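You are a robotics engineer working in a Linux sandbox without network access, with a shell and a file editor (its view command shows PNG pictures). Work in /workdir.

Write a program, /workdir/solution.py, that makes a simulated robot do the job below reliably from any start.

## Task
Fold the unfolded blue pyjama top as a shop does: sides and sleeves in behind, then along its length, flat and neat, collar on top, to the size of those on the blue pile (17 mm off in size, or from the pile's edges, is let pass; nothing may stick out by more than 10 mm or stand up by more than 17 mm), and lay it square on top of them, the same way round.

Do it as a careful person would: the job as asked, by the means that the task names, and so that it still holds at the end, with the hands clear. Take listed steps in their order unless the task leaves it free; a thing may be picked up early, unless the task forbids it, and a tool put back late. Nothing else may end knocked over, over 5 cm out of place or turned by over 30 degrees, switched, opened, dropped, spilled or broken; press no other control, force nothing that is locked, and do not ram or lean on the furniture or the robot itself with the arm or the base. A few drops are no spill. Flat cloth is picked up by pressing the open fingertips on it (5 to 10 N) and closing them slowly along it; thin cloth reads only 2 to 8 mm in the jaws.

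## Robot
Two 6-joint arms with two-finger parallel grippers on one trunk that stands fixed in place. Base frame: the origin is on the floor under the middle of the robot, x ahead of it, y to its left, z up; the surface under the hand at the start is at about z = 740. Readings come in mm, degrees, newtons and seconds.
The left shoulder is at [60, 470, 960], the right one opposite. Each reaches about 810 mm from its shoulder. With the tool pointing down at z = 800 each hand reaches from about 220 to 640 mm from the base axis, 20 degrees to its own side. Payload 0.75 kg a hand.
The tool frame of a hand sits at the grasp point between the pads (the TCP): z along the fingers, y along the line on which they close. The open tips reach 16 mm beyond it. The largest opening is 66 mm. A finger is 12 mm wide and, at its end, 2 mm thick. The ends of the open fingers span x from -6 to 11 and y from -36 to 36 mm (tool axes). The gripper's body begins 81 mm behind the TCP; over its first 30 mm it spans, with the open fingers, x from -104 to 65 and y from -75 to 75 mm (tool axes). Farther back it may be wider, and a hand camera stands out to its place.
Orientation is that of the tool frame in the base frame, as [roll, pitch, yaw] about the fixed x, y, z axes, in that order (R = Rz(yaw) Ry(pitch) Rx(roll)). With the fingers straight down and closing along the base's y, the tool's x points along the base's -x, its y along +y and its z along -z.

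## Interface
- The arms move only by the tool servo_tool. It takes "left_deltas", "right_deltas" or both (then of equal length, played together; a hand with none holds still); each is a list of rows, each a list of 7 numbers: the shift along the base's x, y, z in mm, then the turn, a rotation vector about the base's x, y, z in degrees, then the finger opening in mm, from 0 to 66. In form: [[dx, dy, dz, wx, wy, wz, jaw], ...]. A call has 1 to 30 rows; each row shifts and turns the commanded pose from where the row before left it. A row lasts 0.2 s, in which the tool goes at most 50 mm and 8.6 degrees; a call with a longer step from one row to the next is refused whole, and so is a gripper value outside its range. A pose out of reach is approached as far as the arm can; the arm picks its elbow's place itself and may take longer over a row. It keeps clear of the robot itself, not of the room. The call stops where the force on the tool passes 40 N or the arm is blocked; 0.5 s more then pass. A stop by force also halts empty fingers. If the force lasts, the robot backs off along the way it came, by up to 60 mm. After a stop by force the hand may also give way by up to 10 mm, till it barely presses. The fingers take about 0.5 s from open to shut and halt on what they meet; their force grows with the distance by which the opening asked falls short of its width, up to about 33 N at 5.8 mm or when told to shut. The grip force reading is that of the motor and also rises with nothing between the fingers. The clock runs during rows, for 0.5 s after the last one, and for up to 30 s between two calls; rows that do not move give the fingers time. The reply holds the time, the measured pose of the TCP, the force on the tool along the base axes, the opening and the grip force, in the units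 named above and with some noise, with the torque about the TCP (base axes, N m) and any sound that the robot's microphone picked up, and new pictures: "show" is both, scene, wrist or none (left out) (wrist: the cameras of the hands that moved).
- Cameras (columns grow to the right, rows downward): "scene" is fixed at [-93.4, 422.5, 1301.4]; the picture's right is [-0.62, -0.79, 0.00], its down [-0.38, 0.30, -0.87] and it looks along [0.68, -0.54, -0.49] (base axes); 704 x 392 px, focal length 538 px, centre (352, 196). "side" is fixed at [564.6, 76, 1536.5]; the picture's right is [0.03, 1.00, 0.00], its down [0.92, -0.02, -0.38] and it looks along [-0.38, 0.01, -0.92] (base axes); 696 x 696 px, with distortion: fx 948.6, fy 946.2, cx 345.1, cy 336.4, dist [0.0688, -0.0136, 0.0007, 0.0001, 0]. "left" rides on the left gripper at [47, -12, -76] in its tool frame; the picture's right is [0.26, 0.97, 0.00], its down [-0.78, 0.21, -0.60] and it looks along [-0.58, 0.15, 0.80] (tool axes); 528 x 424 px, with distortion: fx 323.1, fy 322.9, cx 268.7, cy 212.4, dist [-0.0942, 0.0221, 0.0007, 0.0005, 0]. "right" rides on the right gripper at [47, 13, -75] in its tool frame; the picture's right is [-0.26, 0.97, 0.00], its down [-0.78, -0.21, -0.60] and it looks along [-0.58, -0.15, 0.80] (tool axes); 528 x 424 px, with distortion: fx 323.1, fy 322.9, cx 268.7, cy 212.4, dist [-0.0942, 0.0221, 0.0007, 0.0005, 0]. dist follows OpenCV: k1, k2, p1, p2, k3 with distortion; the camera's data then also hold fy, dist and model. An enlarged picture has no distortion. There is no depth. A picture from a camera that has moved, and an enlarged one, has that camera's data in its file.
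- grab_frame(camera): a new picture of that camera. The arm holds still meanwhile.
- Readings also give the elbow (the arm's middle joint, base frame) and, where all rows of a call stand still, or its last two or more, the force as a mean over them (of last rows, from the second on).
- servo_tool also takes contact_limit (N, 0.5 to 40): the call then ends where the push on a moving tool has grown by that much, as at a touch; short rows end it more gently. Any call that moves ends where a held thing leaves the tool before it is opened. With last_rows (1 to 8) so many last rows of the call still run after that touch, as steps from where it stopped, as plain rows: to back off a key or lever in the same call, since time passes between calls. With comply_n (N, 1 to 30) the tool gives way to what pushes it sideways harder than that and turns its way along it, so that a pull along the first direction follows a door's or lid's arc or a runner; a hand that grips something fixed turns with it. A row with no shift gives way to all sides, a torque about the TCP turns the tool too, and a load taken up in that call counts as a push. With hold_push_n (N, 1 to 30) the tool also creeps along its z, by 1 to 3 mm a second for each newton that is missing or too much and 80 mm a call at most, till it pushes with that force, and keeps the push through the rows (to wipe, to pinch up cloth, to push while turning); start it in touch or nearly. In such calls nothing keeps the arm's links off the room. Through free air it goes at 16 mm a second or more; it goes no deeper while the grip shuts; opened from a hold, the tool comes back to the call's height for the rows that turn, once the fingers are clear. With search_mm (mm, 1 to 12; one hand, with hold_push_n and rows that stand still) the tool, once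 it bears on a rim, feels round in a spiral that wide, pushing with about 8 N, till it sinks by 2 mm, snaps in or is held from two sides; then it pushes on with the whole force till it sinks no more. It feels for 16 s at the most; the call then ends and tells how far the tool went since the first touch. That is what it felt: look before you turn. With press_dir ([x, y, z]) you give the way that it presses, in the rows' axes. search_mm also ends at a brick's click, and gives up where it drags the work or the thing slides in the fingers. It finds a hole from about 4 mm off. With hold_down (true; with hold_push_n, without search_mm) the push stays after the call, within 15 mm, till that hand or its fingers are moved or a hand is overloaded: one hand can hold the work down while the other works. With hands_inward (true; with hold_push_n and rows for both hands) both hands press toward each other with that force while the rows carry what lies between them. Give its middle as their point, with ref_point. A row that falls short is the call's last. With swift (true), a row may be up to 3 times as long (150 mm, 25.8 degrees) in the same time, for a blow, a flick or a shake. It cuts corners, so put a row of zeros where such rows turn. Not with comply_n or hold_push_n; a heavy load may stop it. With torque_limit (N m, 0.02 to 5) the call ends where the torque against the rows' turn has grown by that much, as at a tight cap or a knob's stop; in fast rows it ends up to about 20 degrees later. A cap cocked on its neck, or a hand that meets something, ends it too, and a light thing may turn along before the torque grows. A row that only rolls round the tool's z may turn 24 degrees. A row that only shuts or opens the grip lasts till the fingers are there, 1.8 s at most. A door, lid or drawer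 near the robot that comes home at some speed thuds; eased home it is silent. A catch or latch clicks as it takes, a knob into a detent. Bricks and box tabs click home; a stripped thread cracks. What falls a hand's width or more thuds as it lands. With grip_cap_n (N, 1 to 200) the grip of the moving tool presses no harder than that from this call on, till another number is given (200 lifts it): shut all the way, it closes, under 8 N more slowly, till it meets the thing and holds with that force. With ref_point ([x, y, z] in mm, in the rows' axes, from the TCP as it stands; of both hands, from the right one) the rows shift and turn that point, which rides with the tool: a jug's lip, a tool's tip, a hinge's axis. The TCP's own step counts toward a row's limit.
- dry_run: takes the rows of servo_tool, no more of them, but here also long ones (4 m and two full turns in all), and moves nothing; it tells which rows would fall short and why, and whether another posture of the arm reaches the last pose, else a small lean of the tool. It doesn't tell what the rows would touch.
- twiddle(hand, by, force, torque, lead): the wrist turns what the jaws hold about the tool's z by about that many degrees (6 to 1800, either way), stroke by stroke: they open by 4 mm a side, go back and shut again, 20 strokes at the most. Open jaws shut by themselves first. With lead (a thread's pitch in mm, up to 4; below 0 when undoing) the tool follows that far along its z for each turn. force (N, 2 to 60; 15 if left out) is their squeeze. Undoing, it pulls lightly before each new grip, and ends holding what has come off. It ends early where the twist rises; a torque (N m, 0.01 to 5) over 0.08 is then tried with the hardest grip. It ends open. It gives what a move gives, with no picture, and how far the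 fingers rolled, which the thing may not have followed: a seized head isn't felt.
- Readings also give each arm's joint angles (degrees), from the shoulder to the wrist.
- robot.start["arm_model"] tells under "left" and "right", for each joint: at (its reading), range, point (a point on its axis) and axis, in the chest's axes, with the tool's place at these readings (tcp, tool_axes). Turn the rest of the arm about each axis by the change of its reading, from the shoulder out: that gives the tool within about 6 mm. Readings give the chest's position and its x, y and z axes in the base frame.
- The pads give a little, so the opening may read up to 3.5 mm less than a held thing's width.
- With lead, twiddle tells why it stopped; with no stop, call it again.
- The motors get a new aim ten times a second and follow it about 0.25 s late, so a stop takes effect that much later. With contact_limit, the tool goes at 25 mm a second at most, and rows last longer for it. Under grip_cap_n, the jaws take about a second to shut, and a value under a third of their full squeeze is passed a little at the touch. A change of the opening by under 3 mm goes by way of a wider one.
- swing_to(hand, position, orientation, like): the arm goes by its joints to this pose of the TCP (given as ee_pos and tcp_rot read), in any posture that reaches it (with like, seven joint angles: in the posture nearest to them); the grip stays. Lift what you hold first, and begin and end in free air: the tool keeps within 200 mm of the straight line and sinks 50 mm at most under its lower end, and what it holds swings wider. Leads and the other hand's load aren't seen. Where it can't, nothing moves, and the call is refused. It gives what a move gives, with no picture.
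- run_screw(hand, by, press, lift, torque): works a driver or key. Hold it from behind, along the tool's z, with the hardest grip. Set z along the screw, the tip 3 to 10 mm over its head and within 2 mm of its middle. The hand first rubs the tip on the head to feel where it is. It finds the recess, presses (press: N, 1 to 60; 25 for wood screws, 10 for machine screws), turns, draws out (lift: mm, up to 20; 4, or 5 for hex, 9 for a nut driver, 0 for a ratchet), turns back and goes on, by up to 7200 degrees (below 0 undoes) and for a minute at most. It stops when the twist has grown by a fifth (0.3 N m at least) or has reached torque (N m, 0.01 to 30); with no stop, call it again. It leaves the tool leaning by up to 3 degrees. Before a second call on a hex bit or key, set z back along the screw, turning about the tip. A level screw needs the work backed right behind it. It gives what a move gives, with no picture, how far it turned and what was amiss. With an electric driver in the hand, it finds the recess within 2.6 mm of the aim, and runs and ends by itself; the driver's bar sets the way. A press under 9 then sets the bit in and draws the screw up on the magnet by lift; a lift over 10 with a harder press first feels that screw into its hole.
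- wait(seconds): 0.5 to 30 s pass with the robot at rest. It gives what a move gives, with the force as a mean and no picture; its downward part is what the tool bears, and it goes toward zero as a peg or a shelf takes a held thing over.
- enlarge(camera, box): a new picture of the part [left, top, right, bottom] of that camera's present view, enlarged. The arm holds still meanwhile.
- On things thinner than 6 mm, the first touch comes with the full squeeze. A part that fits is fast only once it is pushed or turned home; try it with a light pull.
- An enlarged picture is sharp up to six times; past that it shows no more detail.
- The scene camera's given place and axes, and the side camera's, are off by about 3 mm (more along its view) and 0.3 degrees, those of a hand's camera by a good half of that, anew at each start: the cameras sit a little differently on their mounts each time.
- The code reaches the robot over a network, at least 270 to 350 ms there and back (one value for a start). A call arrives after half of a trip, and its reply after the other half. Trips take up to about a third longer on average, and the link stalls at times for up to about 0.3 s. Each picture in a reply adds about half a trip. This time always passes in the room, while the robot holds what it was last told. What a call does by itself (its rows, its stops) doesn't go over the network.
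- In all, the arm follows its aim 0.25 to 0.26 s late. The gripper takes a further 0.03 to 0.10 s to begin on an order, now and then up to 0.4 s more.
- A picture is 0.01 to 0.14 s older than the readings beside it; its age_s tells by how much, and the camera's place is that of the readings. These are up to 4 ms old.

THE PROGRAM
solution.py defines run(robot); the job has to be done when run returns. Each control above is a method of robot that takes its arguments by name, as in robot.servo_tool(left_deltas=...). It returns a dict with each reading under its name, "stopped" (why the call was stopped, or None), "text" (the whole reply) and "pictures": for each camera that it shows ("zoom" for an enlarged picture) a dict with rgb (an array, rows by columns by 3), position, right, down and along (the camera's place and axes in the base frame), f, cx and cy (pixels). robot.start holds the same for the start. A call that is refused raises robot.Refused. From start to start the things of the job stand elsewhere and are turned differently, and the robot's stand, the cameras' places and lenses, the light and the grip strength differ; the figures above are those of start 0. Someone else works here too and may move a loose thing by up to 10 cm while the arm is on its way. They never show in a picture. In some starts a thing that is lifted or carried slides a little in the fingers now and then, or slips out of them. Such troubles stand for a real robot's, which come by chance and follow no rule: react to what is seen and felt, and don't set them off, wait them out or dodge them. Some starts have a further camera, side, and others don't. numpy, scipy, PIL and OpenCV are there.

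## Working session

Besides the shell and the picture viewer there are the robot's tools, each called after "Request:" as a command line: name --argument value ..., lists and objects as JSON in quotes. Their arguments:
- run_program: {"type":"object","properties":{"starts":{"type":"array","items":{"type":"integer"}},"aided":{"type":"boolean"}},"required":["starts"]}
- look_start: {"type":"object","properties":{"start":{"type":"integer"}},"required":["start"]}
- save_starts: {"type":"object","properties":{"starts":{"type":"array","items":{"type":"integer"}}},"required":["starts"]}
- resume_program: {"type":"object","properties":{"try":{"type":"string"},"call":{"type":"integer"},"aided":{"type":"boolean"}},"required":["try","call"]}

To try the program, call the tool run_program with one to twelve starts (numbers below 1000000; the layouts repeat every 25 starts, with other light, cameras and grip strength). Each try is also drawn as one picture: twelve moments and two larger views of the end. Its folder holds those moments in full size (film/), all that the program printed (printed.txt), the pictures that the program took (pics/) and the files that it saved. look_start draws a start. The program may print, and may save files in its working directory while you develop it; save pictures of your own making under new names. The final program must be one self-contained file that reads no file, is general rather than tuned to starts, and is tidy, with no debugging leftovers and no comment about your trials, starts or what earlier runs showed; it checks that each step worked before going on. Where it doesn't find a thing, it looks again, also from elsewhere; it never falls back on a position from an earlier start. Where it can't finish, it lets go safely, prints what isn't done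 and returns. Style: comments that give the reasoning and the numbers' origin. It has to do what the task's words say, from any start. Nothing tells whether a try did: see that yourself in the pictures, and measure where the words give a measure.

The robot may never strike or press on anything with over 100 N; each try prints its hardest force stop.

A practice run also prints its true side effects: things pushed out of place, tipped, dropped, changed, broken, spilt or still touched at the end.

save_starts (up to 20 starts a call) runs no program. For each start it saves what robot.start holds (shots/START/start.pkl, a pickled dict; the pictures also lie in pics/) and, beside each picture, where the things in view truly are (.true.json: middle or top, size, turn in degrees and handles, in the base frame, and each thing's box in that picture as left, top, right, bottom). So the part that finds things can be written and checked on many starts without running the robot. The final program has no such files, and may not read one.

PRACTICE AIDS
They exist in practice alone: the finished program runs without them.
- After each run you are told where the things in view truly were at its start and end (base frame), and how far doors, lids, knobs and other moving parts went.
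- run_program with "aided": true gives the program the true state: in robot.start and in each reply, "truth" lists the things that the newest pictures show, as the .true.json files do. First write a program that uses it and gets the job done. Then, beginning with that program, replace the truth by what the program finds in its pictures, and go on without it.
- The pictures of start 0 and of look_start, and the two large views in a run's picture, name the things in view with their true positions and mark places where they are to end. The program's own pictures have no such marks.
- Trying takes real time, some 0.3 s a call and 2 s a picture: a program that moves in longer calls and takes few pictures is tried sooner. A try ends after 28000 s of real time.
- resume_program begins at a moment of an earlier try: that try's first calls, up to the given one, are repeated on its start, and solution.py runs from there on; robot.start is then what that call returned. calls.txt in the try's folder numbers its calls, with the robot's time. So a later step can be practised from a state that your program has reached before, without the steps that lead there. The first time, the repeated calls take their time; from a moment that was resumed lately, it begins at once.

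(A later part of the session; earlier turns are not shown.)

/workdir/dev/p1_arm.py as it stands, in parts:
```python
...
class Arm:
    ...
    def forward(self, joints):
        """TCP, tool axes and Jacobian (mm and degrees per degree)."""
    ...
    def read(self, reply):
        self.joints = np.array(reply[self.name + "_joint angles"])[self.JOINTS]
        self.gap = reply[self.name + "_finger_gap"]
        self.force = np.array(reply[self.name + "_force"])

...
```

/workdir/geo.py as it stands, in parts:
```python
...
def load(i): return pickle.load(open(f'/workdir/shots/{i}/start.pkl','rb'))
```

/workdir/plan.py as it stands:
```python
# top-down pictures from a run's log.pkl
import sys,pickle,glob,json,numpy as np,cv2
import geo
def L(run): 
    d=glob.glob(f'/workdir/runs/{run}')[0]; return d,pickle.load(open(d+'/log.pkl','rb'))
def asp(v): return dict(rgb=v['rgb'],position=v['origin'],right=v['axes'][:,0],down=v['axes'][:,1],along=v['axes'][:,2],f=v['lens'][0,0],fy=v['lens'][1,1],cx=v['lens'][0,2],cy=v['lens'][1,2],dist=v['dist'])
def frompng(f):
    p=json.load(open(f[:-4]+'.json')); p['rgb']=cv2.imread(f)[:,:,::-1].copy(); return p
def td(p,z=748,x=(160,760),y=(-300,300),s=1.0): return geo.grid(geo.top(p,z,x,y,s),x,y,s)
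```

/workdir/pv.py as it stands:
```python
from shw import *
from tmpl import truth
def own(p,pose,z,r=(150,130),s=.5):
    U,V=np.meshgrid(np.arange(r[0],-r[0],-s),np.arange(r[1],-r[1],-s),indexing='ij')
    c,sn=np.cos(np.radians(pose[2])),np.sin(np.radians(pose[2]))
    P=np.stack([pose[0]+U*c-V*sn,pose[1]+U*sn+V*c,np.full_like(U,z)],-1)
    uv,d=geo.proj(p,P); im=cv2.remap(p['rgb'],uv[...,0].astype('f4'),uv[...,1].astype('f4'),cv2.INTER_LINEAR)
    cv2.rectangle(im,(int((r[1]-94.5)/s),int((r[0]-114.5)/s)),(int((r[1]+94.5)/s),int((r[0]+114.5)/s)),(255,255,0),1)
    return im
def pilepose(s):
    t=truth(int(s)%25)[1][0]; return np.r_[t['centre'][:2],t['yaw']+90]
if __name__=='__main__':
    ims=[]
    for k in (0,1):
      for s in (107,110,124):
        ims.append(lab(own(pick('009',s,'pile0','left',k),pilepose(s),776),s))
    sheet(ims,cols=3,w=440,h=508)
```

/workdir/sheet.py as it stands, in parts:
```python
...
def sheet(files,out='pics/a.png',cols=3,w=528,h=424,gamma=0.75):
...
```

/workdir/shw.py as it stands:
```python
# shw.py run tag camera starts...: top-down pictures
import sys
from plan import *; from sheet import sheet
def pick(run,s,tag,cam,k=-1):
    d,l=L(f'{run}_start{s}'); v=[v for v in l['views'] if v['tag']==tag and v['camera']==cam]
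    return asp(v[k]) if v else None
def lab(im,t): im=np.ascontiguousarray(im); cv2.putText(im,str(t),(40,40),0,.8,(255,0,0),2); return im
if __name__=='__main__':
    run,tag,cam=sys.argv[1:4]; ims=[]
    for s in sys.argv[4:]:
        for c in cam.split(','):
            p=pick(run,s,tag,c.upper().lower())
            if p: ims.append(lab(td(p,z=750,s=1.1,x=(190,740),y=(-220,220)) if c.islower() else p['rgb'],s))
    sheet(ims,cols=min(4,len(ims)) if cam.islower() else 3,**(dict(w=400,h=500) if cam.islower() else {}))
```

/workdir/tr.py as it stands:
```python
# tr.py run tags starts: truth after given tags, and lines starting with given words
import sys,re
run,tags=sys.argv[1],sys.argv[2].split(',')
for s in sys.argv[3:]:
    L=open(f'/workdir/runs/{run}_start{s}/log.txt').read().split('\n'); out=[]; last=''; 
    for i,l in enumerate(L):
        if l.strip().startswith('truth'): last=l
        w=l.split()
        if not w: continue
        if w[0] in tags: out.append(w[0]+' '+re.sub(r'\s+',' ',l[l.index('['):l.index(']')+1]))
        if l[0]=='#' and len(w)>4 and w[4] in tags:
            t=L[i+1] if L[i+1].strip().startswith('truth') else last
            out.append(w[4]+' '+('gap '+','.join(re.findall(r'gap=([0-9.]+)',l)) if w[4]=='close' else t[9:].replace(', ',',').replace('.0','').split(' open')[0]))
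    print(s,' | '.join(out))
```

```bash
cd /workdir && rm -f pics/a.png && python3 - <<'E'
from shw import *
ims=[]
for s in (107,118,124,101,110,100,120,102,123):
    p=pick('010',s,'survey2','side')
    if p: ims.append(lab(td(p,z=755,s=.8,x=(270,630),y=(-160,150)),s))
sheet(ims,cols=5,w=300,h=348)
E
python3 tr.py 010 strip,close,raise,flip,up2,packet 107 118 124 101 110 114 100 120 102 123 | cut -c1-900
```

```text
107 close gap 2.1,1.9 | strip [690.5 -3.3 1.3 103.8 93.1 93.6 90.2 90.4 89.8] | close gap 4.9,1.9 | raise [[544,81,748],[543,-88,747],[248,20,838],[249,-59,835]] neck [208,-11,896] top 912 | flip [[544,80,750],[542,-88,748],[447,16,764],[466,-25,744]] neck [484,-9,788] top 804 | up2 [[547,73,747],[539,-84,746],[447,17,766],[464,-24,745]] neck [534,-13,746] top 782 | packet [445. -5.4 0. 209.7 188.9] | close gap 8.6
118 close gap 2.7,2.7 | strip [689.7 -29.5 -0.4 87.6 85.6 93.8 94.5 91.7 95.4] | close gap 1.9,6.1 | raise [[544,44,746],[547,-117,748],[244,14,836],[256,-75,852]] neck [212,-36,890] top 907 | flip [[543,45,747],[547,-115,750],[444,-19,755],[479,-37,745]] neck [479,-44,777] top 783 | up2 [[539,35,747],[542,-102,747],[440,-17,753],[475,-37,748]] neck [486,-44,767] top 788 | packet [438.1 -32.5 -0.2 213. 188.6] | close gap 4.2
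124 close gap 2.1,2.5 | strip [690.9 -12.2 1.5 141.6 102. 100.6 92.7 91.6 92.5] | close gap 5.3,2.1 | raise [[562,79,753],[556,-103,747],[242,21,806],[246,-57,808]] neck [191,-23,872] top 889 | flip [[564,76,753],[553,-102,747],[492,-1,752],[492,-7,747]] neck [497,-33,785] top 798 | up2 [[565,71,755],[545,-101,746],[488,2,757],[489,-5,749]] neck [509,-57,751] top 784 | packet [444.5 -7.6 -2.6 213.5 214.4] | close gap 2.9
101 close gap 2.6,2.4 | strip [693. 12.1 4.3 93.5 91.5 90.5 101.7 93.2 93.8] | close gap 1.8,4.8 | raise [[542,72,748],[552,-101,748],[261,11,865],[290,-76,869]] neck [239,-32,923] top 939 | flip [[540,60,747],[551,-96,748],[452,4,754],[462,49,750]] neck [482,-28,781] top 793 | up2 [[537,55,747],[543,-88,746],[448,7,754],[460,48,755]] neck [521,-22,750] top 781 | packet [434.9 -18. 3.3 217.1 188.8] | close gap 6.4
110 close gap 2.5,2.5 | strip [688.9 -22.2 -0. 101.1 94.4 93. 98.3 92.6 92.8] | close gap 4.1,6.2 | raise [[556,56,747],[553,-115,747],[236,21,811],[242,-69,815]] neck [194,-27,859] top 878 | flip [[555,52,748],[552,-112,749],[477,0,751],[471,21,744]] neck [498,-42,779] top 793 | up2 [[556,45,747],[553,-104,746],[476,-2,752],[471,19,744]] neck [546,-49,746] top 779 | packet [447.8 -31.3 -1.4 209.9 199.3] | close gap 7.8
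114 close gap 1.9,2.5 | strip [708.6 -47.5 -0.3 108.9 94.2 93.1 85.9 93. 89.3] | close gap 4.7,1.9 | raise [[676,42,748],[684,-127,747],[338,-8,750],[338,-106,756]] neck [264,-67,758] top 800 | raise ["stopped"]
100 close gap 2.5,2.6 | strip [692.2 3.2 -0.7 103.9 93.5 89.4 93. 90.3 97.5] | close gap 2.6,4.1 | raise [[556,85,747],[549,-91,748],[256,18,844],[256,-47,836]] neck [218,6,887] top 905 | flip [[556,84,748],[549,-91,749],[461,29,751],[447,-26,749]] neck [487,-7,776] top 783 | up2 [[565,71,747],[549,-90,748],[470,27,750],[451,-26,748]] neck [534,-12,748] top 776 | packet [451.5 2.3 -6.2 211.4 193. ] | close gap 7.0
120 close gap 2.0,2.8 | strip [690.9 -18.1 0.2 102.2 93.3 93.2 95.9 92.9 94.1] | close gap 3.9 | raise [[578,67,747],[572,-108,748],[261,24,833],[277,-58,836]] neck [251,-17,840] top 871 | flip [[578,66,747],[573,-108,748],[508,-51,749],[410,15,745]] neck [464,-23,767] top 814 | up2 [[578,66,747],[572,-108,748],[508,-50,750],[410,15,745]] neck [465,-22,753] top 813 | packet [453.7 -19.3 0.3 245.5 195.8] | close gap 3.6
102 close gap 2.4,2.7 | strip [692.5 -13.6 1.1 98.5 92.8 92.6 95.9 92.7 97.8] | close gap 3.9 | raise [[569,68,747],[561,-99,747],[263,22,843],[262,-63,832]] neck [244,-17,854] top 880 | flip [[569,68,748],[561,-99,747],[457,-8,750],[420,11,745]] neck [489,3,769] top 811 | up2 [[569,68,748],[561,-99,747],[454,-10,750],[419,10,745]] neck [480,-2,748] top 804 | packet [459.3 -10.8 -1.1 226.1 190.9] | close gap 3.6
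123 close gap 2.7,2.4 | strip [692.3 -48.2 1.4 105.3 93. 95.1 93.7 90.4 95.3] | close gap 4.9,5.1 | raise [[558,18,747],[552,-157,748],[233,-34,812],[244,-107,822]] neck [190,-60,857] top 882 | flip [[559,17,749],[551,-158,747],[464,-41,754],[483,-88,747]] neck [485,-80,773] top 786 | up2 [[565,12,748],[551,-157,747],[470,-39,755],[486,-86,746]] neck [535,-62,746] top 779 | packet [451.1 -65.2 -3.1 215. 190.1] | close gap 8.1
```

View /workdir/pics/a.png

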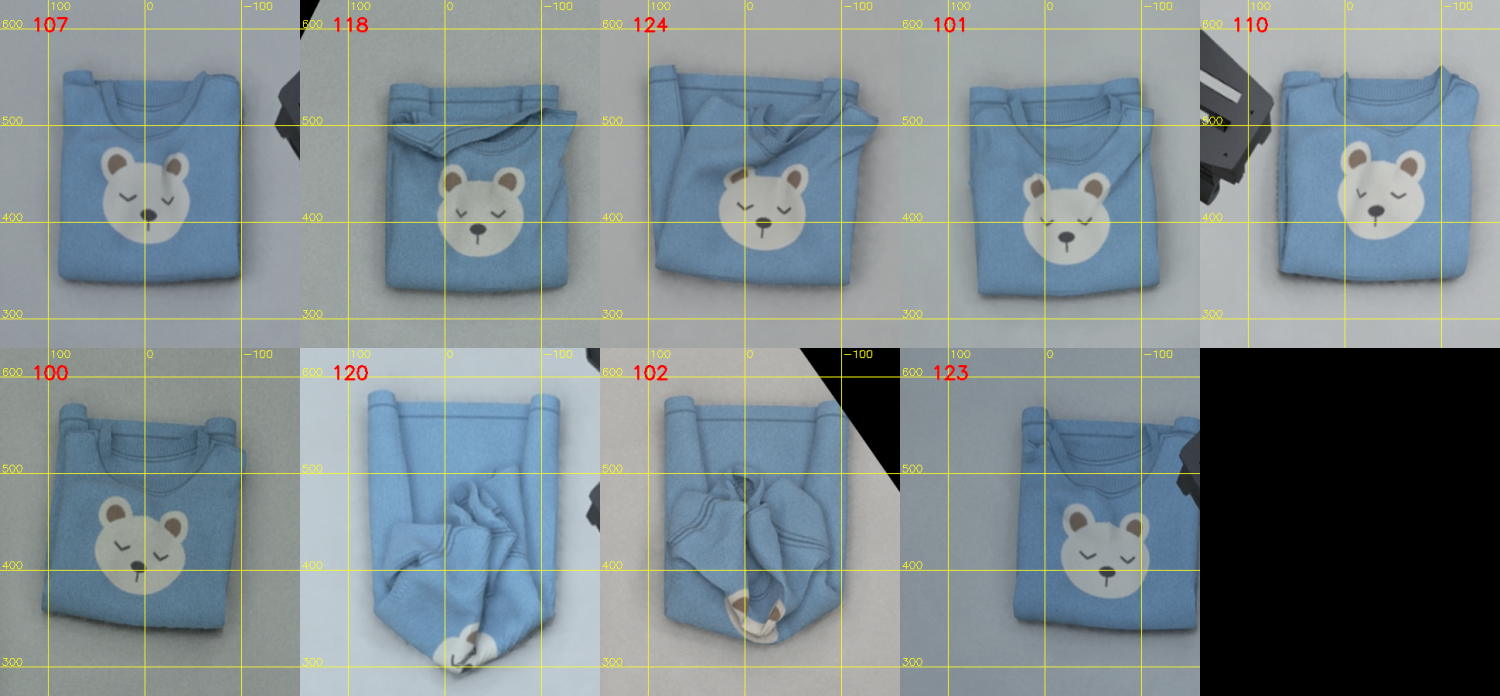

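```bash
cd /workdir && rm -f pics/a.png && python3 - <<'E'
from pv import *
ims=[]
for s in (107,101,110,100):
    for tag in ('prof2','prof3'):
        p=pick('010',s,tag,'right'); im=p['rgb'][60:300,:][::-1,::-1]; ims.append(lab(im.copy(),s))
    p=pick('010',s,'pile1','left',0); ims.append(own(p,pilepose(s),795,r=(140,135),s=.8))
sheet(ims,cols=3,w=528,h=280)
E
```

```text
(no output)
```

View /workdir/pics/a.png

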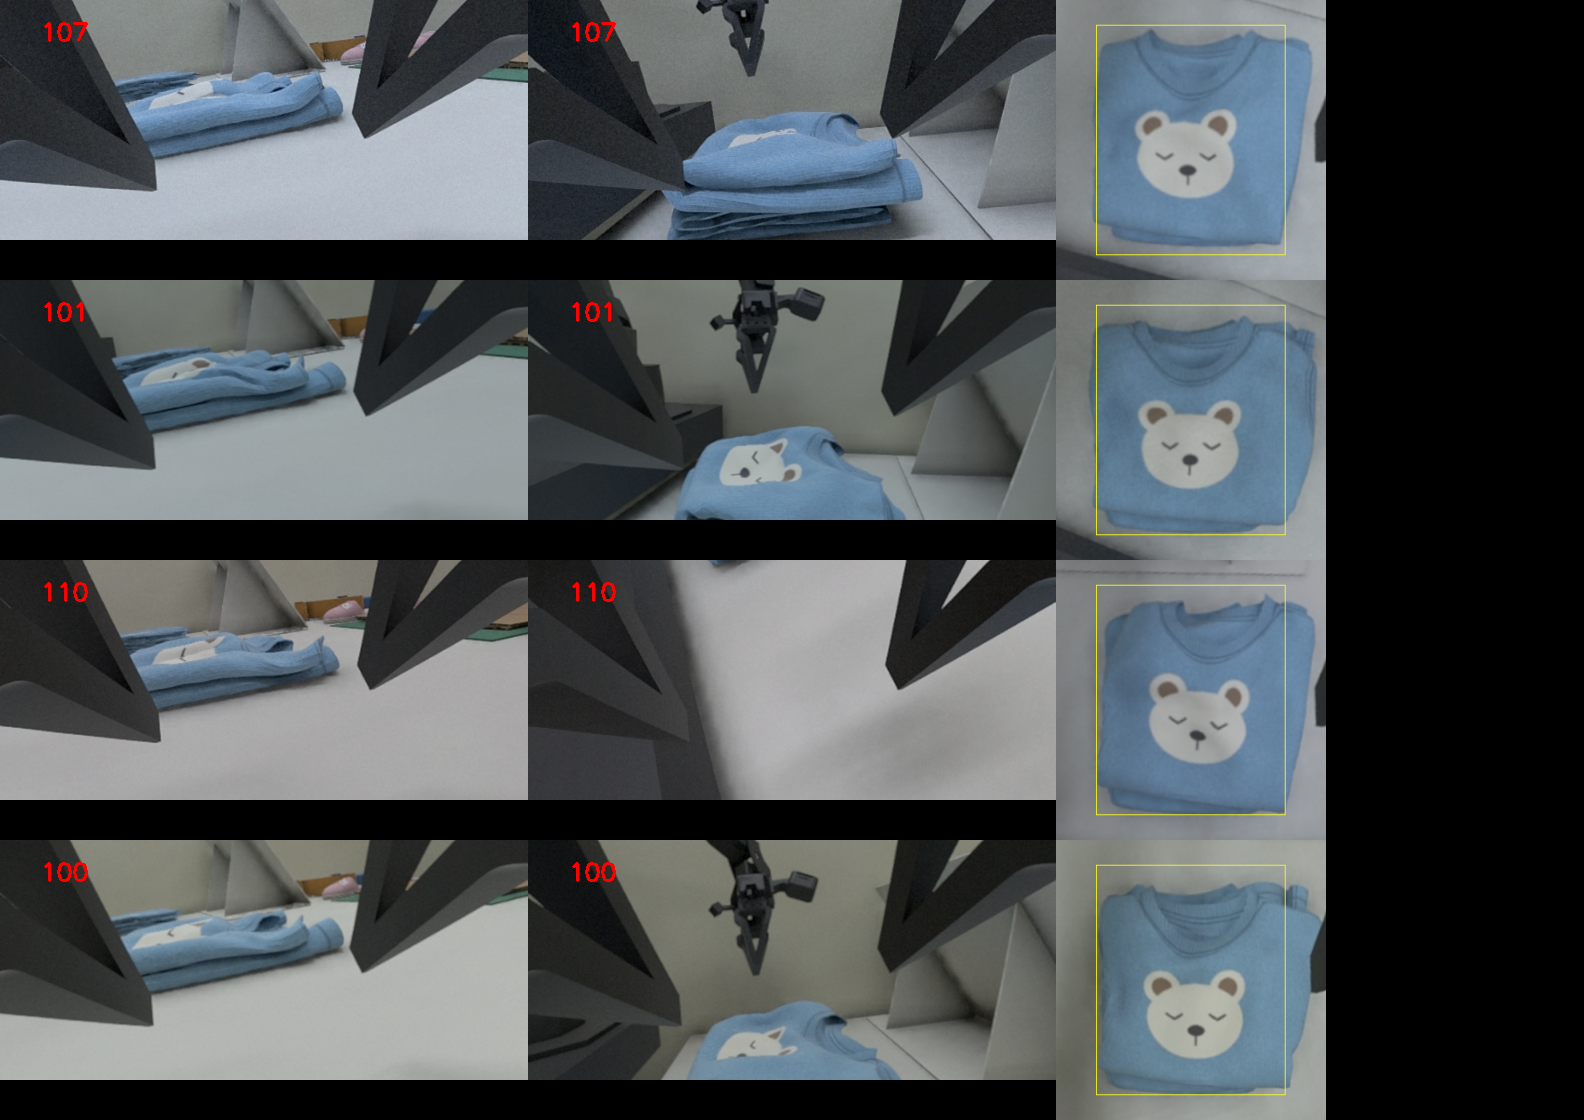

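```bash
cd /workdir && rm -f pics/a.png && python3 - <<'E'
from pv import *
ims=[]
for s,cam in ((107,'left'),(107,'right'),(118,'left'),(124,'right')):
    d,l=L(f'010_start{s}')
    for tag,k in (('hover2',0),('press',1),('close',1),('raise',0)):
        v=[v for v in l['views'] if v['tag']==tag and v['camera']==cam][k]
        ims.append(lab(v['rgb'][60:380,80:460].copy(),f'{s}{cam[0]} {tag}'))
sheet(ims,cols=4,w=380,h=320)
E
grep -hE "pinch (down|press|close)" runs/010_start107/log.txt runs/010_start118/log.txt runs/010_start124/log.txt | grep -v "^#1[0-9]" | grep "| r" | cut -c1-220
```

```text
#24 56.3s rt623 pinch down | l [262.5  67.6 762.3] e=[ 0.5  2.2 -1. ] F=[-1.7  1.8  2. ] gap=44.8 | r [264.2 -88.1 763.3] e=[ 0.2 -0.1 -0. ] F=[-0.4 -1.5  1.9] gap=44.8
#25 59.4s rt669 pinch press | l [263.6  63.4 743.8] e=[  1.5  -2.  -19.5] F=[-1.8  2.7  9.3] gap=44.8 | r [264.5 -86.5 742.8] e=[  0.5   1.5 -20.5] F=[-2.6 -3.9 10. ] gap=44.6
#26 61.4s rt714 pinch close | l [283.1  60.6 744.7] e=[19.5 -2.8  0.9] F=[-2.8  2.8 10. ] gap=4.9 | r [284.8 -83.6 742.8] e=[20.3  2.9  0. ] F=[-4.5 -2.3 10. ] gap=1.9
#24 57.1s rt611 pinch down | l [264.2  51.  761.6] e=[ 0.7 -1.1 -0. ] F=[-0.2 -0.3  1.4] gap=44.8 | r [ 263.8 -106.4  762.7] e=[0.8 0.7 1.1] F=[ 0.2 -0.9  0.2] gap=44.8
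#25 60.2s rt658 pinch press | l [264.6  47.6 744.1] e=[  1.1  -4.5 -17.5] F=[-1.   2.9  9.4] gap=44.5 | r [ 264.1 -103.6  743. ] e=[  1.1   3.4 -18.6] F=[-2.  -2.7 11.3] gap=44.5
#26 62.8s rt711 pinch close | l [282.3  46.9 744. ] e=[17.8 -0.8 -0.1] F=[-3.8  2.4  9.4] gap=1.9 | r [ 283.8 -102.   743.7] e=[19.7  1.6  0.7] F=[-3.8 -1.9 11.2] gap=6.1
#24 56.6s rt645 pinch down | l [266.   63.1 766.4] e=[1.1 0.4 2.2] F=[0.2 0.2 1.1] gap=44.8 | r [ 266.5 -100.1  764. ] e=[ 0.7  0.4 -0.3] F=[-0.6  0.3  0.4] gap=45.0
#25 59.6s rt694 pinch press | l [267.5  61.2 746.6] e=[  2.6  -1.5 -17.6] F=[-0.7  3.7  9.9] gap=44.8 | r [266.7 -98.3 741.9] e=[  0.9   2.2 -22.3] F=[-0.5 -3.3 11.5] gap=44.8
#26 62.0s rt760 pinch close | l [285.5  60.9 746.8] e=[18.  -0.2  0.2] F=[-3.4  4.3 10. ] gap=5.3 | r [285.9 -97.5 742.1] e=[19.1  0.8  0.2] F=[-4.6 -2.3  9.7] gap=2.1
```

View /workdir/pics/a.png

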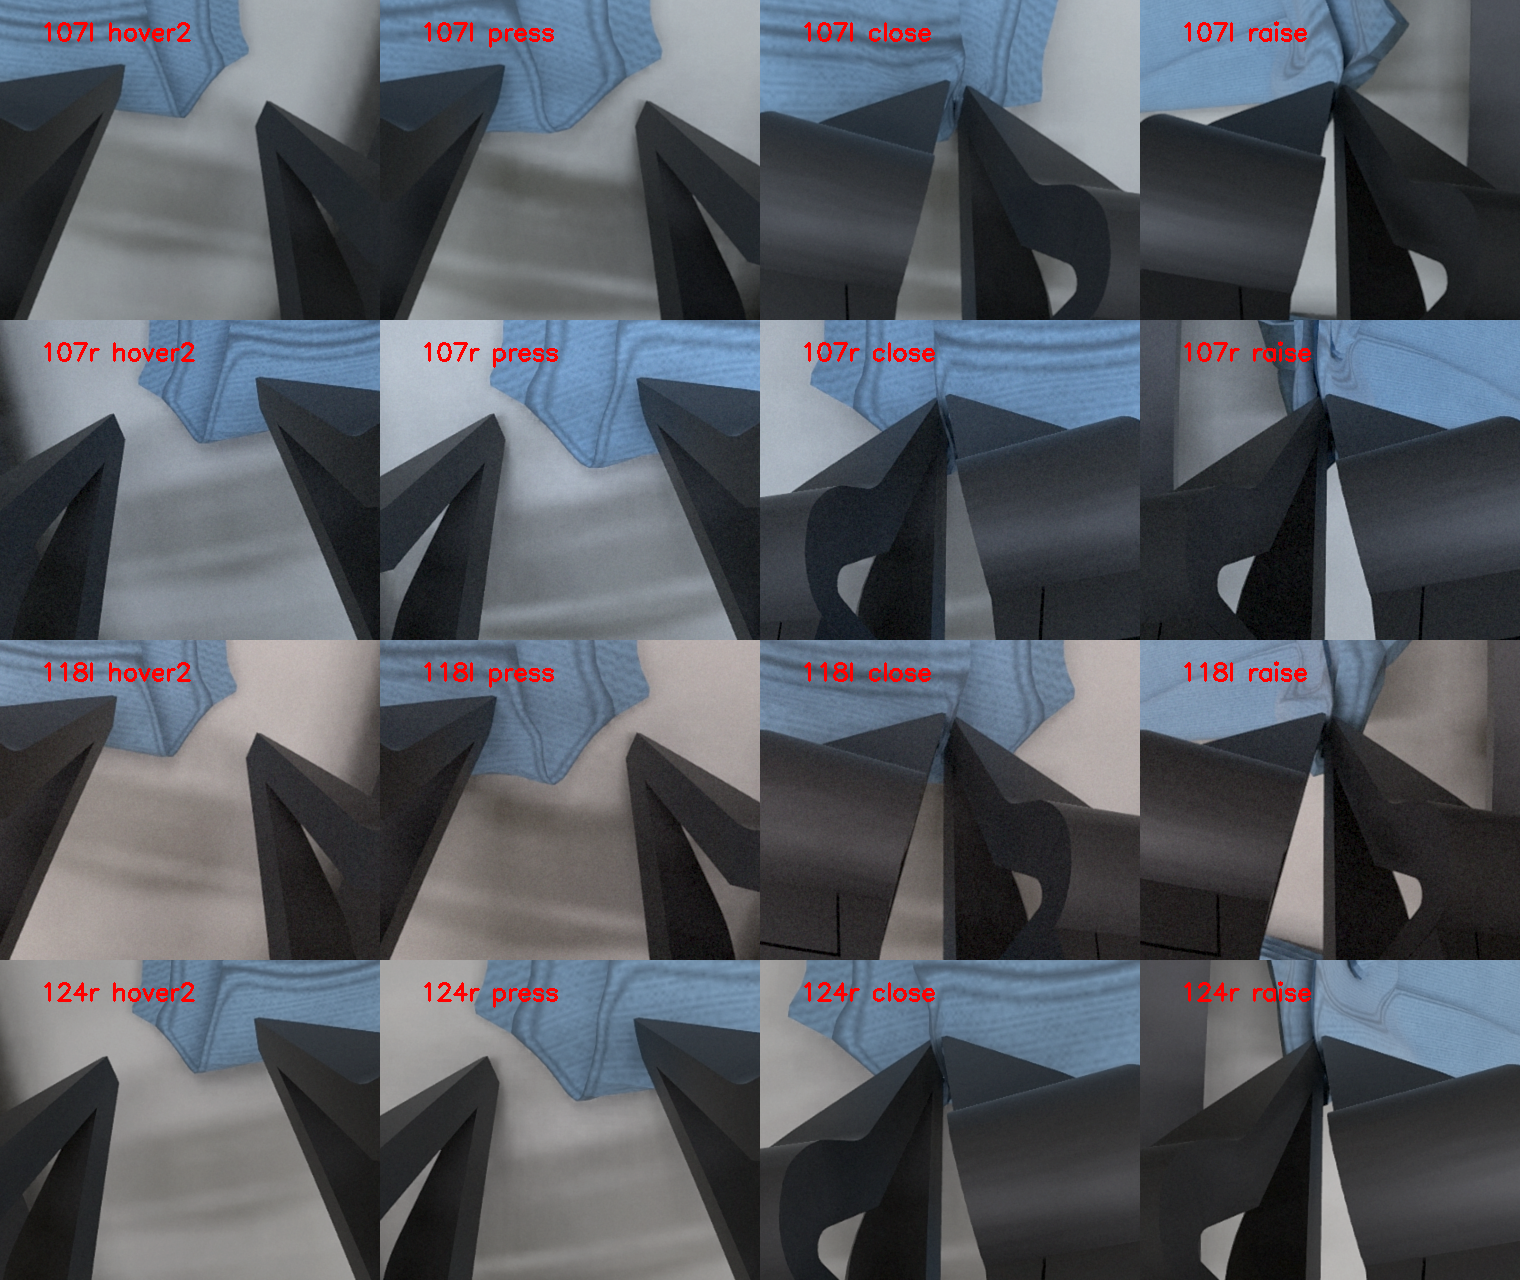

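```bash
cd /workdir && for s in 107 110 101 100 123; do grep -E -A1 "^hem|half (lay|open2)" runs/010_start$s/log.txt | grep -vE "^--|flip" | sed 's/F=\[[^]]*\]//g; s/  */ /g' | cut -c1-170; echo; done; python3 - <<'E'
from pv import *
for s in (107,101,110,100,123):
    d,l=L(f'010_start{s}'); pp=pilepose(s); c,sn=np.cos(np.radians(pp[2])),np.sin(np.radians(pp[2]))
    for tag in ('up2','lay3','pile1'):
        t=[t for n,g,t in l['truths'] if g==tag]
        if t: 
            t=t[-1]; C=np.array(t['corners']); q=(C[:,:2]-pp[:2])@np.array([[c,-sn],[sn,c]]) if tag!='up2' else C[:,:2]
            print(s,tag,np.c_[q,C[:,2]].round().astype(int).tolist(),t['top_z'])
E
```

```text
hem [557.2 -10.8 -0.9] [548.1 -6.6 1.3] [0.5 0.5 0.2] 174 [ 0 61 0 0 0 0 0 0 0 0 0 0 31 0 82]
#30 69.7s rt879 half lay | l [502.8 79.3 755. ] e=[ 7.3 10.5 -7.3] gap=2.5 | r [496.1 -97.1 754.5] e=[ 3.1 -12.6 -7.8] gap=1.9
 truth [[544, 77, 750], [539, -86, 748], [448, 18, 763], [465, -25, 744]] neck [486.0, -7.0, 774.0] top 788.0 open 0.29
#31 71.5s rt915 half open2 | l [514.8 77.2 755. ] e=[ 3.3 8.6 -7.3] gap=40.5 | r [511.2 -95.4 755.2] e=[ 2.1 -10.6 -7.1] gap=39.9
 truth [[548, 71, 747], [540, -82, 746], [447, 18, 766], [464, -24, 745]] neck [499.0, -18.0, 783.0] top 797.0 open 0.28

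hem [568.6 -27.9 -1.1] [542.9 -22.1 -0. ] [1.1 0.6 0.3] 84 [ 0 25 0 0 0 0 0 0 0 0 0 0 39 0 20]
#30 72.5s rt988 half lay | l [511. 59.6 754.7] e=[ 4.3 8.3 -6.9] gap=3.4 | r [ 505.2 -120.2 751.1] e=[ 1.5 -15.8 -10.5] gap=4.3
 truth [[554, 50, 748], [552, -109, 747], [478, 0, 751], [471, 21, 744]] neck [503.0, -41.0, 763.0] top 777.0 open 0.28
#31 74.3s rt1005 half open2 | l [524.9 61.1 752.3] e=[ 2.2 10.1 -9.3] gap=40.5 | r [ 520.5 -117.8 751.1] e=[ 0.8 -13.1 -10.5] gap=40.5
 truth [[556, 44, 746], [553, -104, 745], [476, -2, 752], [471, 19, 744]] neck [547.0, -49.0, 746.0] top 778.0 open 0.27

hem [552.2 -4.6 5.7] [554.4 1.7 4.3] [0.4 0.6 0.3] 165 [ 2 50 0 0 0 0 0 0 0 0 0 0 31 0 82]
#30 70.1s rt882 half lay | l [485.1 72.3 755.3] e=[ 3.2 8. -8.1] gap=1.8 | r [ 499.7 -100.4 753.8] e=[ 2.5 -11.2 -9.5] gap=4.8
 truth [[538, 59, 750], [547, -93, 747], [452, 4, 755], [462, 50, 749]] neck [488.0, -27.0, 765.0] top 778.0 open 0.28
#31 72.0s rt916 half open2 | l [498.2 72.1 754.5] e=[ 0.3 6.2 -8.8] gap=39.8 | r [512.3 -94.5 753.7] e=[-0.8 -6.8 -9.7] gap=40.0
 truth [[537, 55, 747], [544, -84, 745], [448, 7, 754], [460, 48, 755]] neck [514.0, -22.0, 762.0] top 781.0 open 0.28

hem [558.3 -2.3 -1.5] [549.7 5. -0.7] [0.5 0.5 0.2] 198 [ 0 64 0 0 0 0 0 0 0 0 0 0 45 1 88]
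#30 70.6s rt910 half lay | l [499.6 80.6 756.8] e=[ 2.9 6.9 -5.1] gap=2.5 | r [497.9 -93.6 752.3] e=[ 5.4 -10.5 -9.6] gap=4.2
 truth [[558, 79, 749], [548, -87, 749], [464, 29, 750], [449, -26, 749]] neck [493.0, -7.0, 762.0] top 774.0 open 0.28
#31 73.0s rt951 half open2 | l [514.2 84.2 752. ] e=[ 1.6 10.9 -9.9] gap=39.5 | r [508.4 -94.5 750.7] e=[ -0.1 -10.9 -11.2] gap=40.1
 truth [[565, 71, 747], [549, -87, 747], [470, 27, 750], [451, -26, 748]] neck [534.0, -11.0, 752.0] top 778.0 open 0.28

hem [557.9 -74.7 -2.9] [546.4 -51.8 1.4] [0.5 0.4 0.2] 165 [ 0 69 0 0 0 0 0 0 0 0 0 0 36 5 55]
#30 68.7s rt876 half lay | l [499.3 17.7 756.1] e=[ 1.7 9.2 -4.7] gap=2.4 | r [ 491.3 -178.7 742.2] e=[ 1.6 -27. -18.6] gap=4.9
 truth [[558, 14, 751], [550, -158, 748], [467, -42, 754], [483, -88, 746]] neck [490.0, -81.0, 760.0] top 774.0 open 0.28
#31 70.5s rt918 half open2 | l [516.8 17. 752.6] e=[ 3.1 9.3 -8.3] gap=40.2 | r [ 505.7 -171.1 743.8] e=[ 0. -18.7 -17. ] gap=39.7
 truth [[565, 11, 746], [551, -156, 747], [470, -39, 755], [486, -86, 746]] neck [519.0, -59.0, 767.0] top 779.0 open 0.28
Traceback (most recent call last):
  File "<stdin>", line 7, in <module>
KeyError: 'corners'
```

```bash
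cd /workdir && for s in 107 123; do grep -E "^#" runs/010_start$s/log.txt | sed -n '3,8p;22,31p' | sed 's/gap=[0-9.]*//g; s/  */ /g' | cut -c1-200; echo; done; sed -n '26,29p' runs/010_start123/calls.txt | cut -c1-700; python3 - <<'E'
from pv import *
d,l=L('010_start107')
for n,g,t in l['truths'][-3:]: print(g,t)
E
```

```text
#3 7.4s rt17 calibrate | l [429.5 131.1 896.3] e=[-0.5 1.1 -3.7] F=[-4.7 4.3 -0.7] | r [ 428.5 -190.5 897.2] e=[-1.5 -0.5 -2.8] F=[-5. -2.9 -0.4] 
#4 10.0s rt25 slide reach | l [456.5 112.3 749.4] e=[-4. 1. -2.9] F=[ 0.9 -0.4 0.9] | r [ 504.3 -136.5 745.3] e=[-6.9 -3. -7. ] F=[-1.6 -2.3 1.7] 
#5 13.0s rt80 slide slide | l [512.7 124.1 741.4] e=[ 52.1 12.8 -10.9] F=[-5.9 3.4 5.9] | r [ 514.3 -128.7 740.1] e=[ 3.1 4.8 -12.2] F=[-6.5 -4.6 5.4] 
#6 14.1s rt104 slide off | l [508.6 131.4 754.9] e=[ -4.1 7.3 -21.4] F=[ 0.6 -0.5 -1.7] | r [ 507.5 -132.1 756.6] e=[ -6.8 -3.5 -18.5] F=[-0.7 -0.7 -1.5] 
#7 16.7s rt114 survey survey0 | l [ 330.8 194.3 1030.4] e=[ 0.8 4.3 10.4] F=[ 3.7 -2.4 1. ] | r [ 329.8 -189.2 1032. ] e=[-0.2 0.8 12. ] F=[2.9 2.5 0.5] 
#9 20.5s rt123 take_sleeves hover | l [345.7 245.4 787.6] e=[1.4 1.1 2.3] F=[0.3 1. 0.9] | r [ 364.6 -263.7 788.5] e=[1.8 0.7 3.3] F=[0.1 0.5 1.3] 
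#24 56.3s rt623 pinch down | l [262.5 67.6 762.3] e=[ 0.5 2.2 -1. ] F=[-1.7 1.8 2. ] | r [264.2 -88.1 763.3] e=[ 0.2 -0.1 -0. ] F=[-0.4 -1.5 1.9] 
#25 59.4s rt669 pinch press | l [263.6 63.4 743.8] e=[ 1.5 -2. -19.5] F=[-1.8 2.7 9.3] | r [264.5 -86.5 742.8] e=[ 0.5 1.5 -20.5] F=[-2.6 -3.9 10. ] 
#26 61.4s rt714 pinch close | l [283.1 60.6 744.7] e=[19.5 -2.8 0.9] F=[-2.8 2.8 10. ] | r [284.8 -83.6 742.8] e=[20.3 2.9 0. ] F=[-4.5 -2.3 10. ] 
#27 64.4s rt777 half raise | l [223. 68.5 892.2] e=[-1.8 3.9 1.9] F=[ 0.4 -1.6 -2.4] | r [228.9 -89.6 894.7] e=[ 0.5 -0.8 4.4] F=[ 1.2 3.6 -1.3] 
#29 67.7s rt838 half flip | l [497.2 80.2 777.1] e=[ 5.7 11.3 -8.2] F=[-4.5 1. 0.8] | r [ 491.9 -100.4 775.3] e=[ 2.8 -15.9 -10. ] F=[-4.1 -2.1 0.8] 
#30 69.7s rt879 half lay | l [502.8 79.3 755. ] e=[ 7.3 10.5 -7.3] F=[-4.8 2.4 3.7] | r [496.1 -97.1 754.5] e=[ 3.1 -12.6 -7.8] F=[-3.5 -1.8 3.7] 
#31 71.5s rt915 half open2 | l [514.8 77.2 755. ] e=[ 3.3 8.6 -7.3] F=[-4.3 2.8 0.7] | r [511.2 -95.4 755.2] e=[ 2.1 -10.6 -7.1] F=[-5. -2.5 1.4] 
#32 73.3s rt940 half up2 | l [516.8 71.6 812.9] e=[ 0.3 3.1 -9.4] F=[ 0.6 -0.2 -3.7] | r [512.7 -86.7 812.9] e=[-1.4 -1.8 -9.4] F=[-0.4 -0.7 -2.2] 
#33 78.1s rt949 survey survey2 | l [ 332.2 191.5 1026.4] e=[2.2 1.5 6.4] F=[ 4. -2.8 0.9] | r [ 332.9 -187.9 1029.7] e=[2.9 2.1 9.7] F=[3.3 3.5 0.5] 
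#35 82.7s rt955 profile prof2 | r [ 450.5 -243.1 782.5] e=[ 5.4 -7.8 -2.5] F=[-3.5 -0.6 1.8] 

#3 7.8s rt17 calibrate | l [428.4 130.1 896.9] e=[-1.6 0.1 -3.1] F=[-6.1 4. -2.1] | r [ 427.1 -190.2 896.1] e=[-2.9 -0.2 -3.9] F=[-4.1 -2.9 -0.2] 
#4 10.4s rt26 slide reach | l [484.8 81.1 748.8] e=[-5.9 3.6 -2. ] F=[1.8 0. 1.1] | r [ 514.6 -172.8 744.3] e=[-5.3 -2. -6.5] F=[0.3 0.1 0.9] 
#5 13.1s rt68 slide slide | l [510.5 77.4 742.5] e=[19.8 -0.1 -8.3] F=[-6.8 4.3 7.6] | r [ 516.2 -172.2 739.6] e=[ -3.7 -1.4 -11.3] F=[5.3 5.3 9.7] 
#6 14.3s rt95 slide off | l [508.8 83.1 756.3] e=[ -1.7 5.7 -21.1] F=[ 1. -0.4 -2.5] | r [ 510.6 -177.9 763.8] e=[ -5.6 -5.7 -10.7] F=[ 3.9 2.2 -2.2] 
#7 17.0s rt104 survey survey0 | l [ 327.3 191.3 1028.2] e=[-2.7 1.3 8.2] F=[ 3.5 -2.9 1.2] | r [ 332.7 -194. 1029.3] e=[ 2.7 -4. 9.3] F=[2.5 2.9 1.4] 
#9 20.6s rt114 take_sleeves hover | l [344.3 201. 785.7] e=[-0.4 2.5 1.8] F=[ 1. -1.2 1.7] | r [ 363. -310.6 785.7] e=[ 0.7 -0.4 1.9] F=[0.8 0.3 1.8] 
#24 55.3s rt601 pinch down | l [264.2 24.8 757.7] e=[-0.1 3.3 -4.1] F=[-1.6 2.9 1.2] | r [ 269.3 -139.7 761.1] e=[ 1. -0.9 -0.7] F=[0.4 0.3 1.2] 
#25 58.4s rt652 pinch press | l [266.1 18. 745.6] e=[ 1.8 -3.4 -16.2] F=[-2. 4. 8.] | r [ 269.7 -137.4 742.9] e=[ 1.4 1.5 -18.9] F=[-2.6 -2.2 10.3] 
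#26 60.3s rt688 pinch close | l [284.7 15.5 745.4] e=[18.7 -2.6 -0.2] F=[-4.2 2.3 8.8] | r [ 289.1 -135.9 743.1] e=[19.4 1.4 0.2] F=[-3.2 -1.1 8.1] 
#27 63.4s rt756 half raise | l [208.6 21.3 861.9] e=[0.7 1.2 3.1] F=[ 1.6 -3.7 -1.5] | r [ 205.8 -132.5 871.1] e=[-5.9 7.7 12.3] F=[ 1.9 2.5 -1.3] 
#29 66.7s rt828 half flip | l [492.1 20. 775.3] e=[-1.5 11.3 -8.5] F=[-4.9 -0.2 1.1] | r [ 486.5 -179.8 760.7] e=[ 0.8 -28.4 -23.1] F=[-3.2 2.4 1.3] 
#30 68.7s rt876 half lay | l [499.3 17.7 756.1] e=[ 1.7 9.2 -4.7] F=[-5.7 -0.7 3.3] | r [ 491.3 -178.7 742.2] e=[ 1.6 -27. -18.6] F=[-3.5 1.6 6.6] 
#31 70.5s rt918 half open2 | l [516.8 17. 752.6] e=[ 3.1 9.3 -8.3] F=[-8.3 4.8 1.2] | r [ 505.7 -171.1 743.8] e=[ 0. -18.7 -17. ] F=[-3.6 -1.7 1.3] 
#32 72.3s rt945 half up2 | l [520. 12.4 811.3] e=[ 1.4 4.9 -9.5] F=[-5.3 3.5 -0.6] | r [ 510.8 -156.4 810.6] e=[ 0.2 -3.7 -10.3] F=[-0.6 -0.1 -1.8] 
#33 77.2s rt966 survey survey2 | l [ 339.6 183.7 1035. ] e=[ 9.6 -6.3 15. ] F=[ 3.6 -2.9 1.5] | r [ 334.2 -191.2 1029.3] e=[ 4.2 -1.2 9.3] F=[2.5 2.3 0.7] 
#35 81.4s rt975 profile prof2 | r [ 439.3 -309.8 776.3] e=[ 0.5 -14.9 -8.7] F=[-3.2 0.1 0.9] 

26 60.3 s servo_tool
27 63.4 s servo_tool
28 64.2 s grab_frame
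29 66.7 s servo_tool
pile1 {'name': 'folded blue pyjama top', 'centre': [326.0, 400.0, 771.0], 'size': [189.0, 229.0, 21.0], 'yaw': -75.0, 'tilt': 0, 'foot_top_z': [761.0, 782.0]}
pile1 {'name': 'folded blue pyjama top', 'centre': [325.0, 409.0, 750.0], 'size': [189.0, 229.0, 21.0], 'yaw': -78.0, 'tilt': 0, 'foot_top_z': [738.0, 762.0]}
pile1 {'name': 'parcel leaflet', 'centre': [591.0, 470.0, 873.0], 'size': [420.0, 193.0, 265.0], 'yaw': 90.0, 'tilt': 0, 'foot_top_z': [740.0, 1005.0]}
```

```bash
cd /workdir && head -20 jerr.py; ls runs/002_start1 runs/004_start7 runs/005_start7 runs/006_start7; sed -n 1,50p dev/lib0.py | cut -c1-200
```

```text
import sys,pickle,glob; sys.path.insert(0,'dev')
from kin import *
np.set_printoptions(precision=2,suppress=True,linewidth=200)
d=glob.glob(f'runs/{sys.argv[1]}*')[0]; st=int(d.split('start')[1])%25
s=pickle.load(open(f'shots/{st}/start.pkl','rb'))
K={h:Kin(s['arm_model'][h],np.array([0,0,960.])) for h in ('left','right')}
for h in sys.argv[2:]:
  q0=K[h].at
  for tag,r,c in pickle.load(open(d+'/log.pkl','rb')):
    if c is None: continue
    q=np.array(r[h+'_joint angles'])[Kin.USED]; p,R,J=K[h].fk(q)
    qm,_=K[h].ik(np.array(r[h+'_ee_pos']),Rot.from_euler('xyz',r[h+'_tcp_rot'],degrees=True).as_matrix(),q)
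    qc,_=K[h].ik(c[h][0],c[h][1],q)
    if np.abs(q-q0).max()>.3: print(f'{tag:8s}',h[0],'fk-read',p-r[h+'_ee_pos'],'moved',np.round(q-q0),'err',qm-qc)
    q0=q
runs/002_start1:
pics

runs/004_start7:
calls.txt
film
film.png
log.pkl
pics
printed.txt
solution.py

runs/005_start7:
calls.txt
film
film.png
log.pkl
pics
printed.txt
solution.py

runs/006_start7:
calls.txt
film
film.png
log.pkl
log.txt
pics
printed.txt
solution.py
import time, pickle, numpy as np, cv2
from scipy.spatial.transform import Rotation as Rot, Slerp
np.set_printoptions(precision=1, suppress=True, linewidth=200)
DOWN = Rot.from_euler('xyz',[180,0,180],degrees=True)
def ori(yaw=0, tilt=0, az=0):
    """fingers down, turned by yaw about z; then tips leaned by tilt toward azimuth az"""
    a=np.radians(az)
    return Rot.from_rotvec(np.radians(tilt)*np.array([np.sin(a),-np.cos(a),0]))*Rot.from_euler('z',yaw,degrees=True)*DOWN
class Bot:
    def __init__(s,robot):
        s.r=robot; s.last=robot.start; s.n=0; s.t0=time.time(); s.log=[]
        s.cmd={h:[np.array(s.last[h+'_ee_pos'],float),Rot.from_euler('xyz',s.last[h+'_tcp_rot'],degrees=True),min(66,s.last[h+'_finger_gap'])] for h in ('left','right')}
    def pos(s,h): return np.array(s.last[h+'_ee_pos'])
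    def rot(s,h): return Rot.from_euler('xyz',s.last[h+'_tcp_rot'],degrees=True)
    def rep(s,tag,hands=('left','right')):
        l=s.last
        for h in hands:
            print(f"{tag:10s} t={l['time_s']:.1f} rt={time.time()-s.t0:.0f} {h[0]} p={s.pos(h)} e={s.pos(h)-s.cmd[h][0]} er={(s.rot(h)*s.cmd[h][1].inv()).as_rotvec(degrees=True)} F={np.array(l[h+'_for
    def rows(s,plans,tag='',**kw):
        """plans: hand -> list of (pos,rot,jaw)"""
        n=len(next(iter(plans.values())))
        for k in range(0,n,30):
            a={}
            for h,pl in plans.items():
                rows=[]
                for p,R,j in pl[k:k+30]:
                    c=s.cmd[h]; rows.append([*map(float,np.array(p)-c[0]),*map(float,(R*c[1].inv()).as_rotvec(degrees=True)),float(np.clip(j,0,66))]); s.cmd[h]=[np.array(p,float),R,j]
                a[h+'_deltas']=rows
            s.last=s.r.servo_tool(**a,**kw); s.log.append((tag,s.last,{h:(c[0],c[1].as_matrix(),c[2]) for h,c in s.cmd.items()}))
            if s.last['stopped']: break
        s.rep(tag,plans.keys()); return s.last
    def go(s,tag='',step=40,rstep=8,n=1,left=None,right=None,opts={}):
        T={h:t for h,t in (('left',left),('right',right)) if t is not None}
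        for h,t in T.items():
            c=s.cmd[h]; t=T[h]=[c[i] if i>=len(t) or t[i] is None else t[i] for i in range(3)]
            n=max(n,int(np.ceil(np.linalg.norm(np.array(t[0])-c[0])/step)),int(np.ceil(np.degrees((t[1]*c[1].inv()).magnitude())/rstep)))
        pl={}
        for h,t in T.items():
            c=s.cmd[h]; sl=Slerp([0,1],Rot.concatenate([c[1],t[1]]))
            pl[h]=[(c[0]+(np.array(t[0])-c[0])*u,sl(u),c[2]+(t[2]-c[2])*u) for u in np.arange(1,n+1)/n]
        return s.rows(pl,tag,**opts)
    def sync(s,h): s.cmd[h][0]=s.pos(h); s.cmd[h][1]=s.rot(h)
    def snap(s,tag,*cams):
        out={}
        for c in cams:
            r=s.r.grab_frame(camera=c); s.log.append((tag,r,None)); out[c]=r['pictures'][c]
        return out
    def zoom(s,tag,cam,box):
        r=s.r.enlarge(camera=cam,box=[int(b) for b in box]); s.log.append((tag,r,None)); return r['pictures']['zoom']
    def save(s): pickle.dump(s.log,open('log.pkl','wb'))
```

```bash
cd /workdir && cat > kfit.py <<'E'
import pickle,glob,numpy as np
np.set_printoptions(precision=2,suppress=True,linewidth=200)
g={}; exec(open('dev/p1_arm.py').read(),g)
X=[];Y=[];TG=[]
for d in sorted(glob.glob('runs/00[45]*')):
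    st=pickle.load(open(f"shots/{int(d.split('start')[1])%25}/start.pkl",'rb'))
    log=pickle.load(open(d+'/log.pkl','rb'))
    for h in ('left','right'):
        a=g['Arm'](h,st)
        for tag,r,c in log:
            if c is None: continue
            a.read(r); p,R,J=a.forward(a.joints)
            Rm=g['Rotation'].from_euler('xyz',r[h+'_tcp_rot'],degrees=True).as_matrix()
            e=np.r_[c[h][0]-r[h+'_ee_pos'],g['turn_of'](c[h][1]@Rm.T)]
            dq=np.linalg.solve(J,e)
            W=np.r_[np.array(r[h+'_force'])*np.degrees(1)/1000,r[h+'_wrist_torque']]
            X.append(-J.T@W); Y.append(dq); TG.append((d[5:],h,tag))
X=np.array(X);Y=np.array(Y); print(len(X))
ok=np.array([t[0].startswith('004') for t in TG])
for j in range(6):
    k=np.polyfit(X[ok,j],Y[ok,j],1); print(j,'deg/Nm',k,'res',np.std(Y[ok,j]-np.polyval(k,X[ok,j])).round(2),'of',Y[ok,j].std().round(2))
for t,x,y in list(zip(TG,X,Y))[:200]:
    if t[0].startswith('004') and t[1]=='left': print(t[2],x,y)
E
python3 kfit.py | head -50
```

```text
258
0 deg/Nm [-0.04  0.1 ] res 0.12 of 0.12
1 deg/Nm [ 0.95 -0.31] res 1.05 of 1.3
2 deg/Nm [ 0.12 -0.15] res 0.32 of 0.33
3 deg/Nm [ 0.57 -0.31] res 0.19 of 0.2
4 deg/Nm [-0.28 -0.14] res 0.56 of 0.57
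5 deg/Nm [-1.01  0.27] res 0.22 of 0.23
still [0.11 0.36 0.75 0.06 0.34 0.01] [-0.01  0.06 -0.12  0.01  0.2  -0.01]
over [-0.11 -0.01  1.14 -0.04  0.69  0.02] [-0.08 -0.54  0.53 -0.33 -0.5  -0.01]
still [-0.2  -0.32  0.7  -0.16  0.6  -0.04] [ 0.18 -0.4   0.24 -0.32 -0.35  0.25]
still [0.29 0.06 1.04 0.24 0.59 0.03] [ 0.18 -0.38  0.22 -0.32 -0.35  0.25]
down [ 0.1  -0.17  0.82  0.06  0.61 -0.01] [ 0.19 -0.35  0.19 -0.32 -0.34  0.26]
touch [ 0.03  0.16  0.51 -0.01  0.19 -0.05] [ 0.25 -0.29  0.15 -0.41 -0.32  0.33]
press [-0.05  0.14  0.17 -0.05 -0.04  0.01] [ 0.24 -0.27  0.12 -0.41 -0.3   0.32]
close [0.01 0.17 0.24 0.03 0.02 0.01] [ 0.23 -0.27  0.07 -0.41 -0.26  0.31]
lift [ 0.13 -0.07 -0.22  0.08 -0.16 -0.  ] [ 0.19 -0.21  0.01 -0.35 -0.17  0.27]
over [ 0.21  0.01 -0.18  0.16 -0.11  0.04] [ 0.18 -0.22  0.02 -0.35 -0.17  0.26]
over [0.21 0.2  0.38 0.11 0.1  0.  ] [ 0.18 -0.22  0.02 -0.35 -0.17  0.26]
open [-0.32  0.05  0.1  -0.15 -0.    0.05] [ 0.18 -0.22  0.02 -0.35 -0.17  0.26]
up [ 0.09  0.16  0.18  0.01  0.02 -0.03] [ 0.18 -0.22  0.02 -0.35 -0.17  0.26]
```

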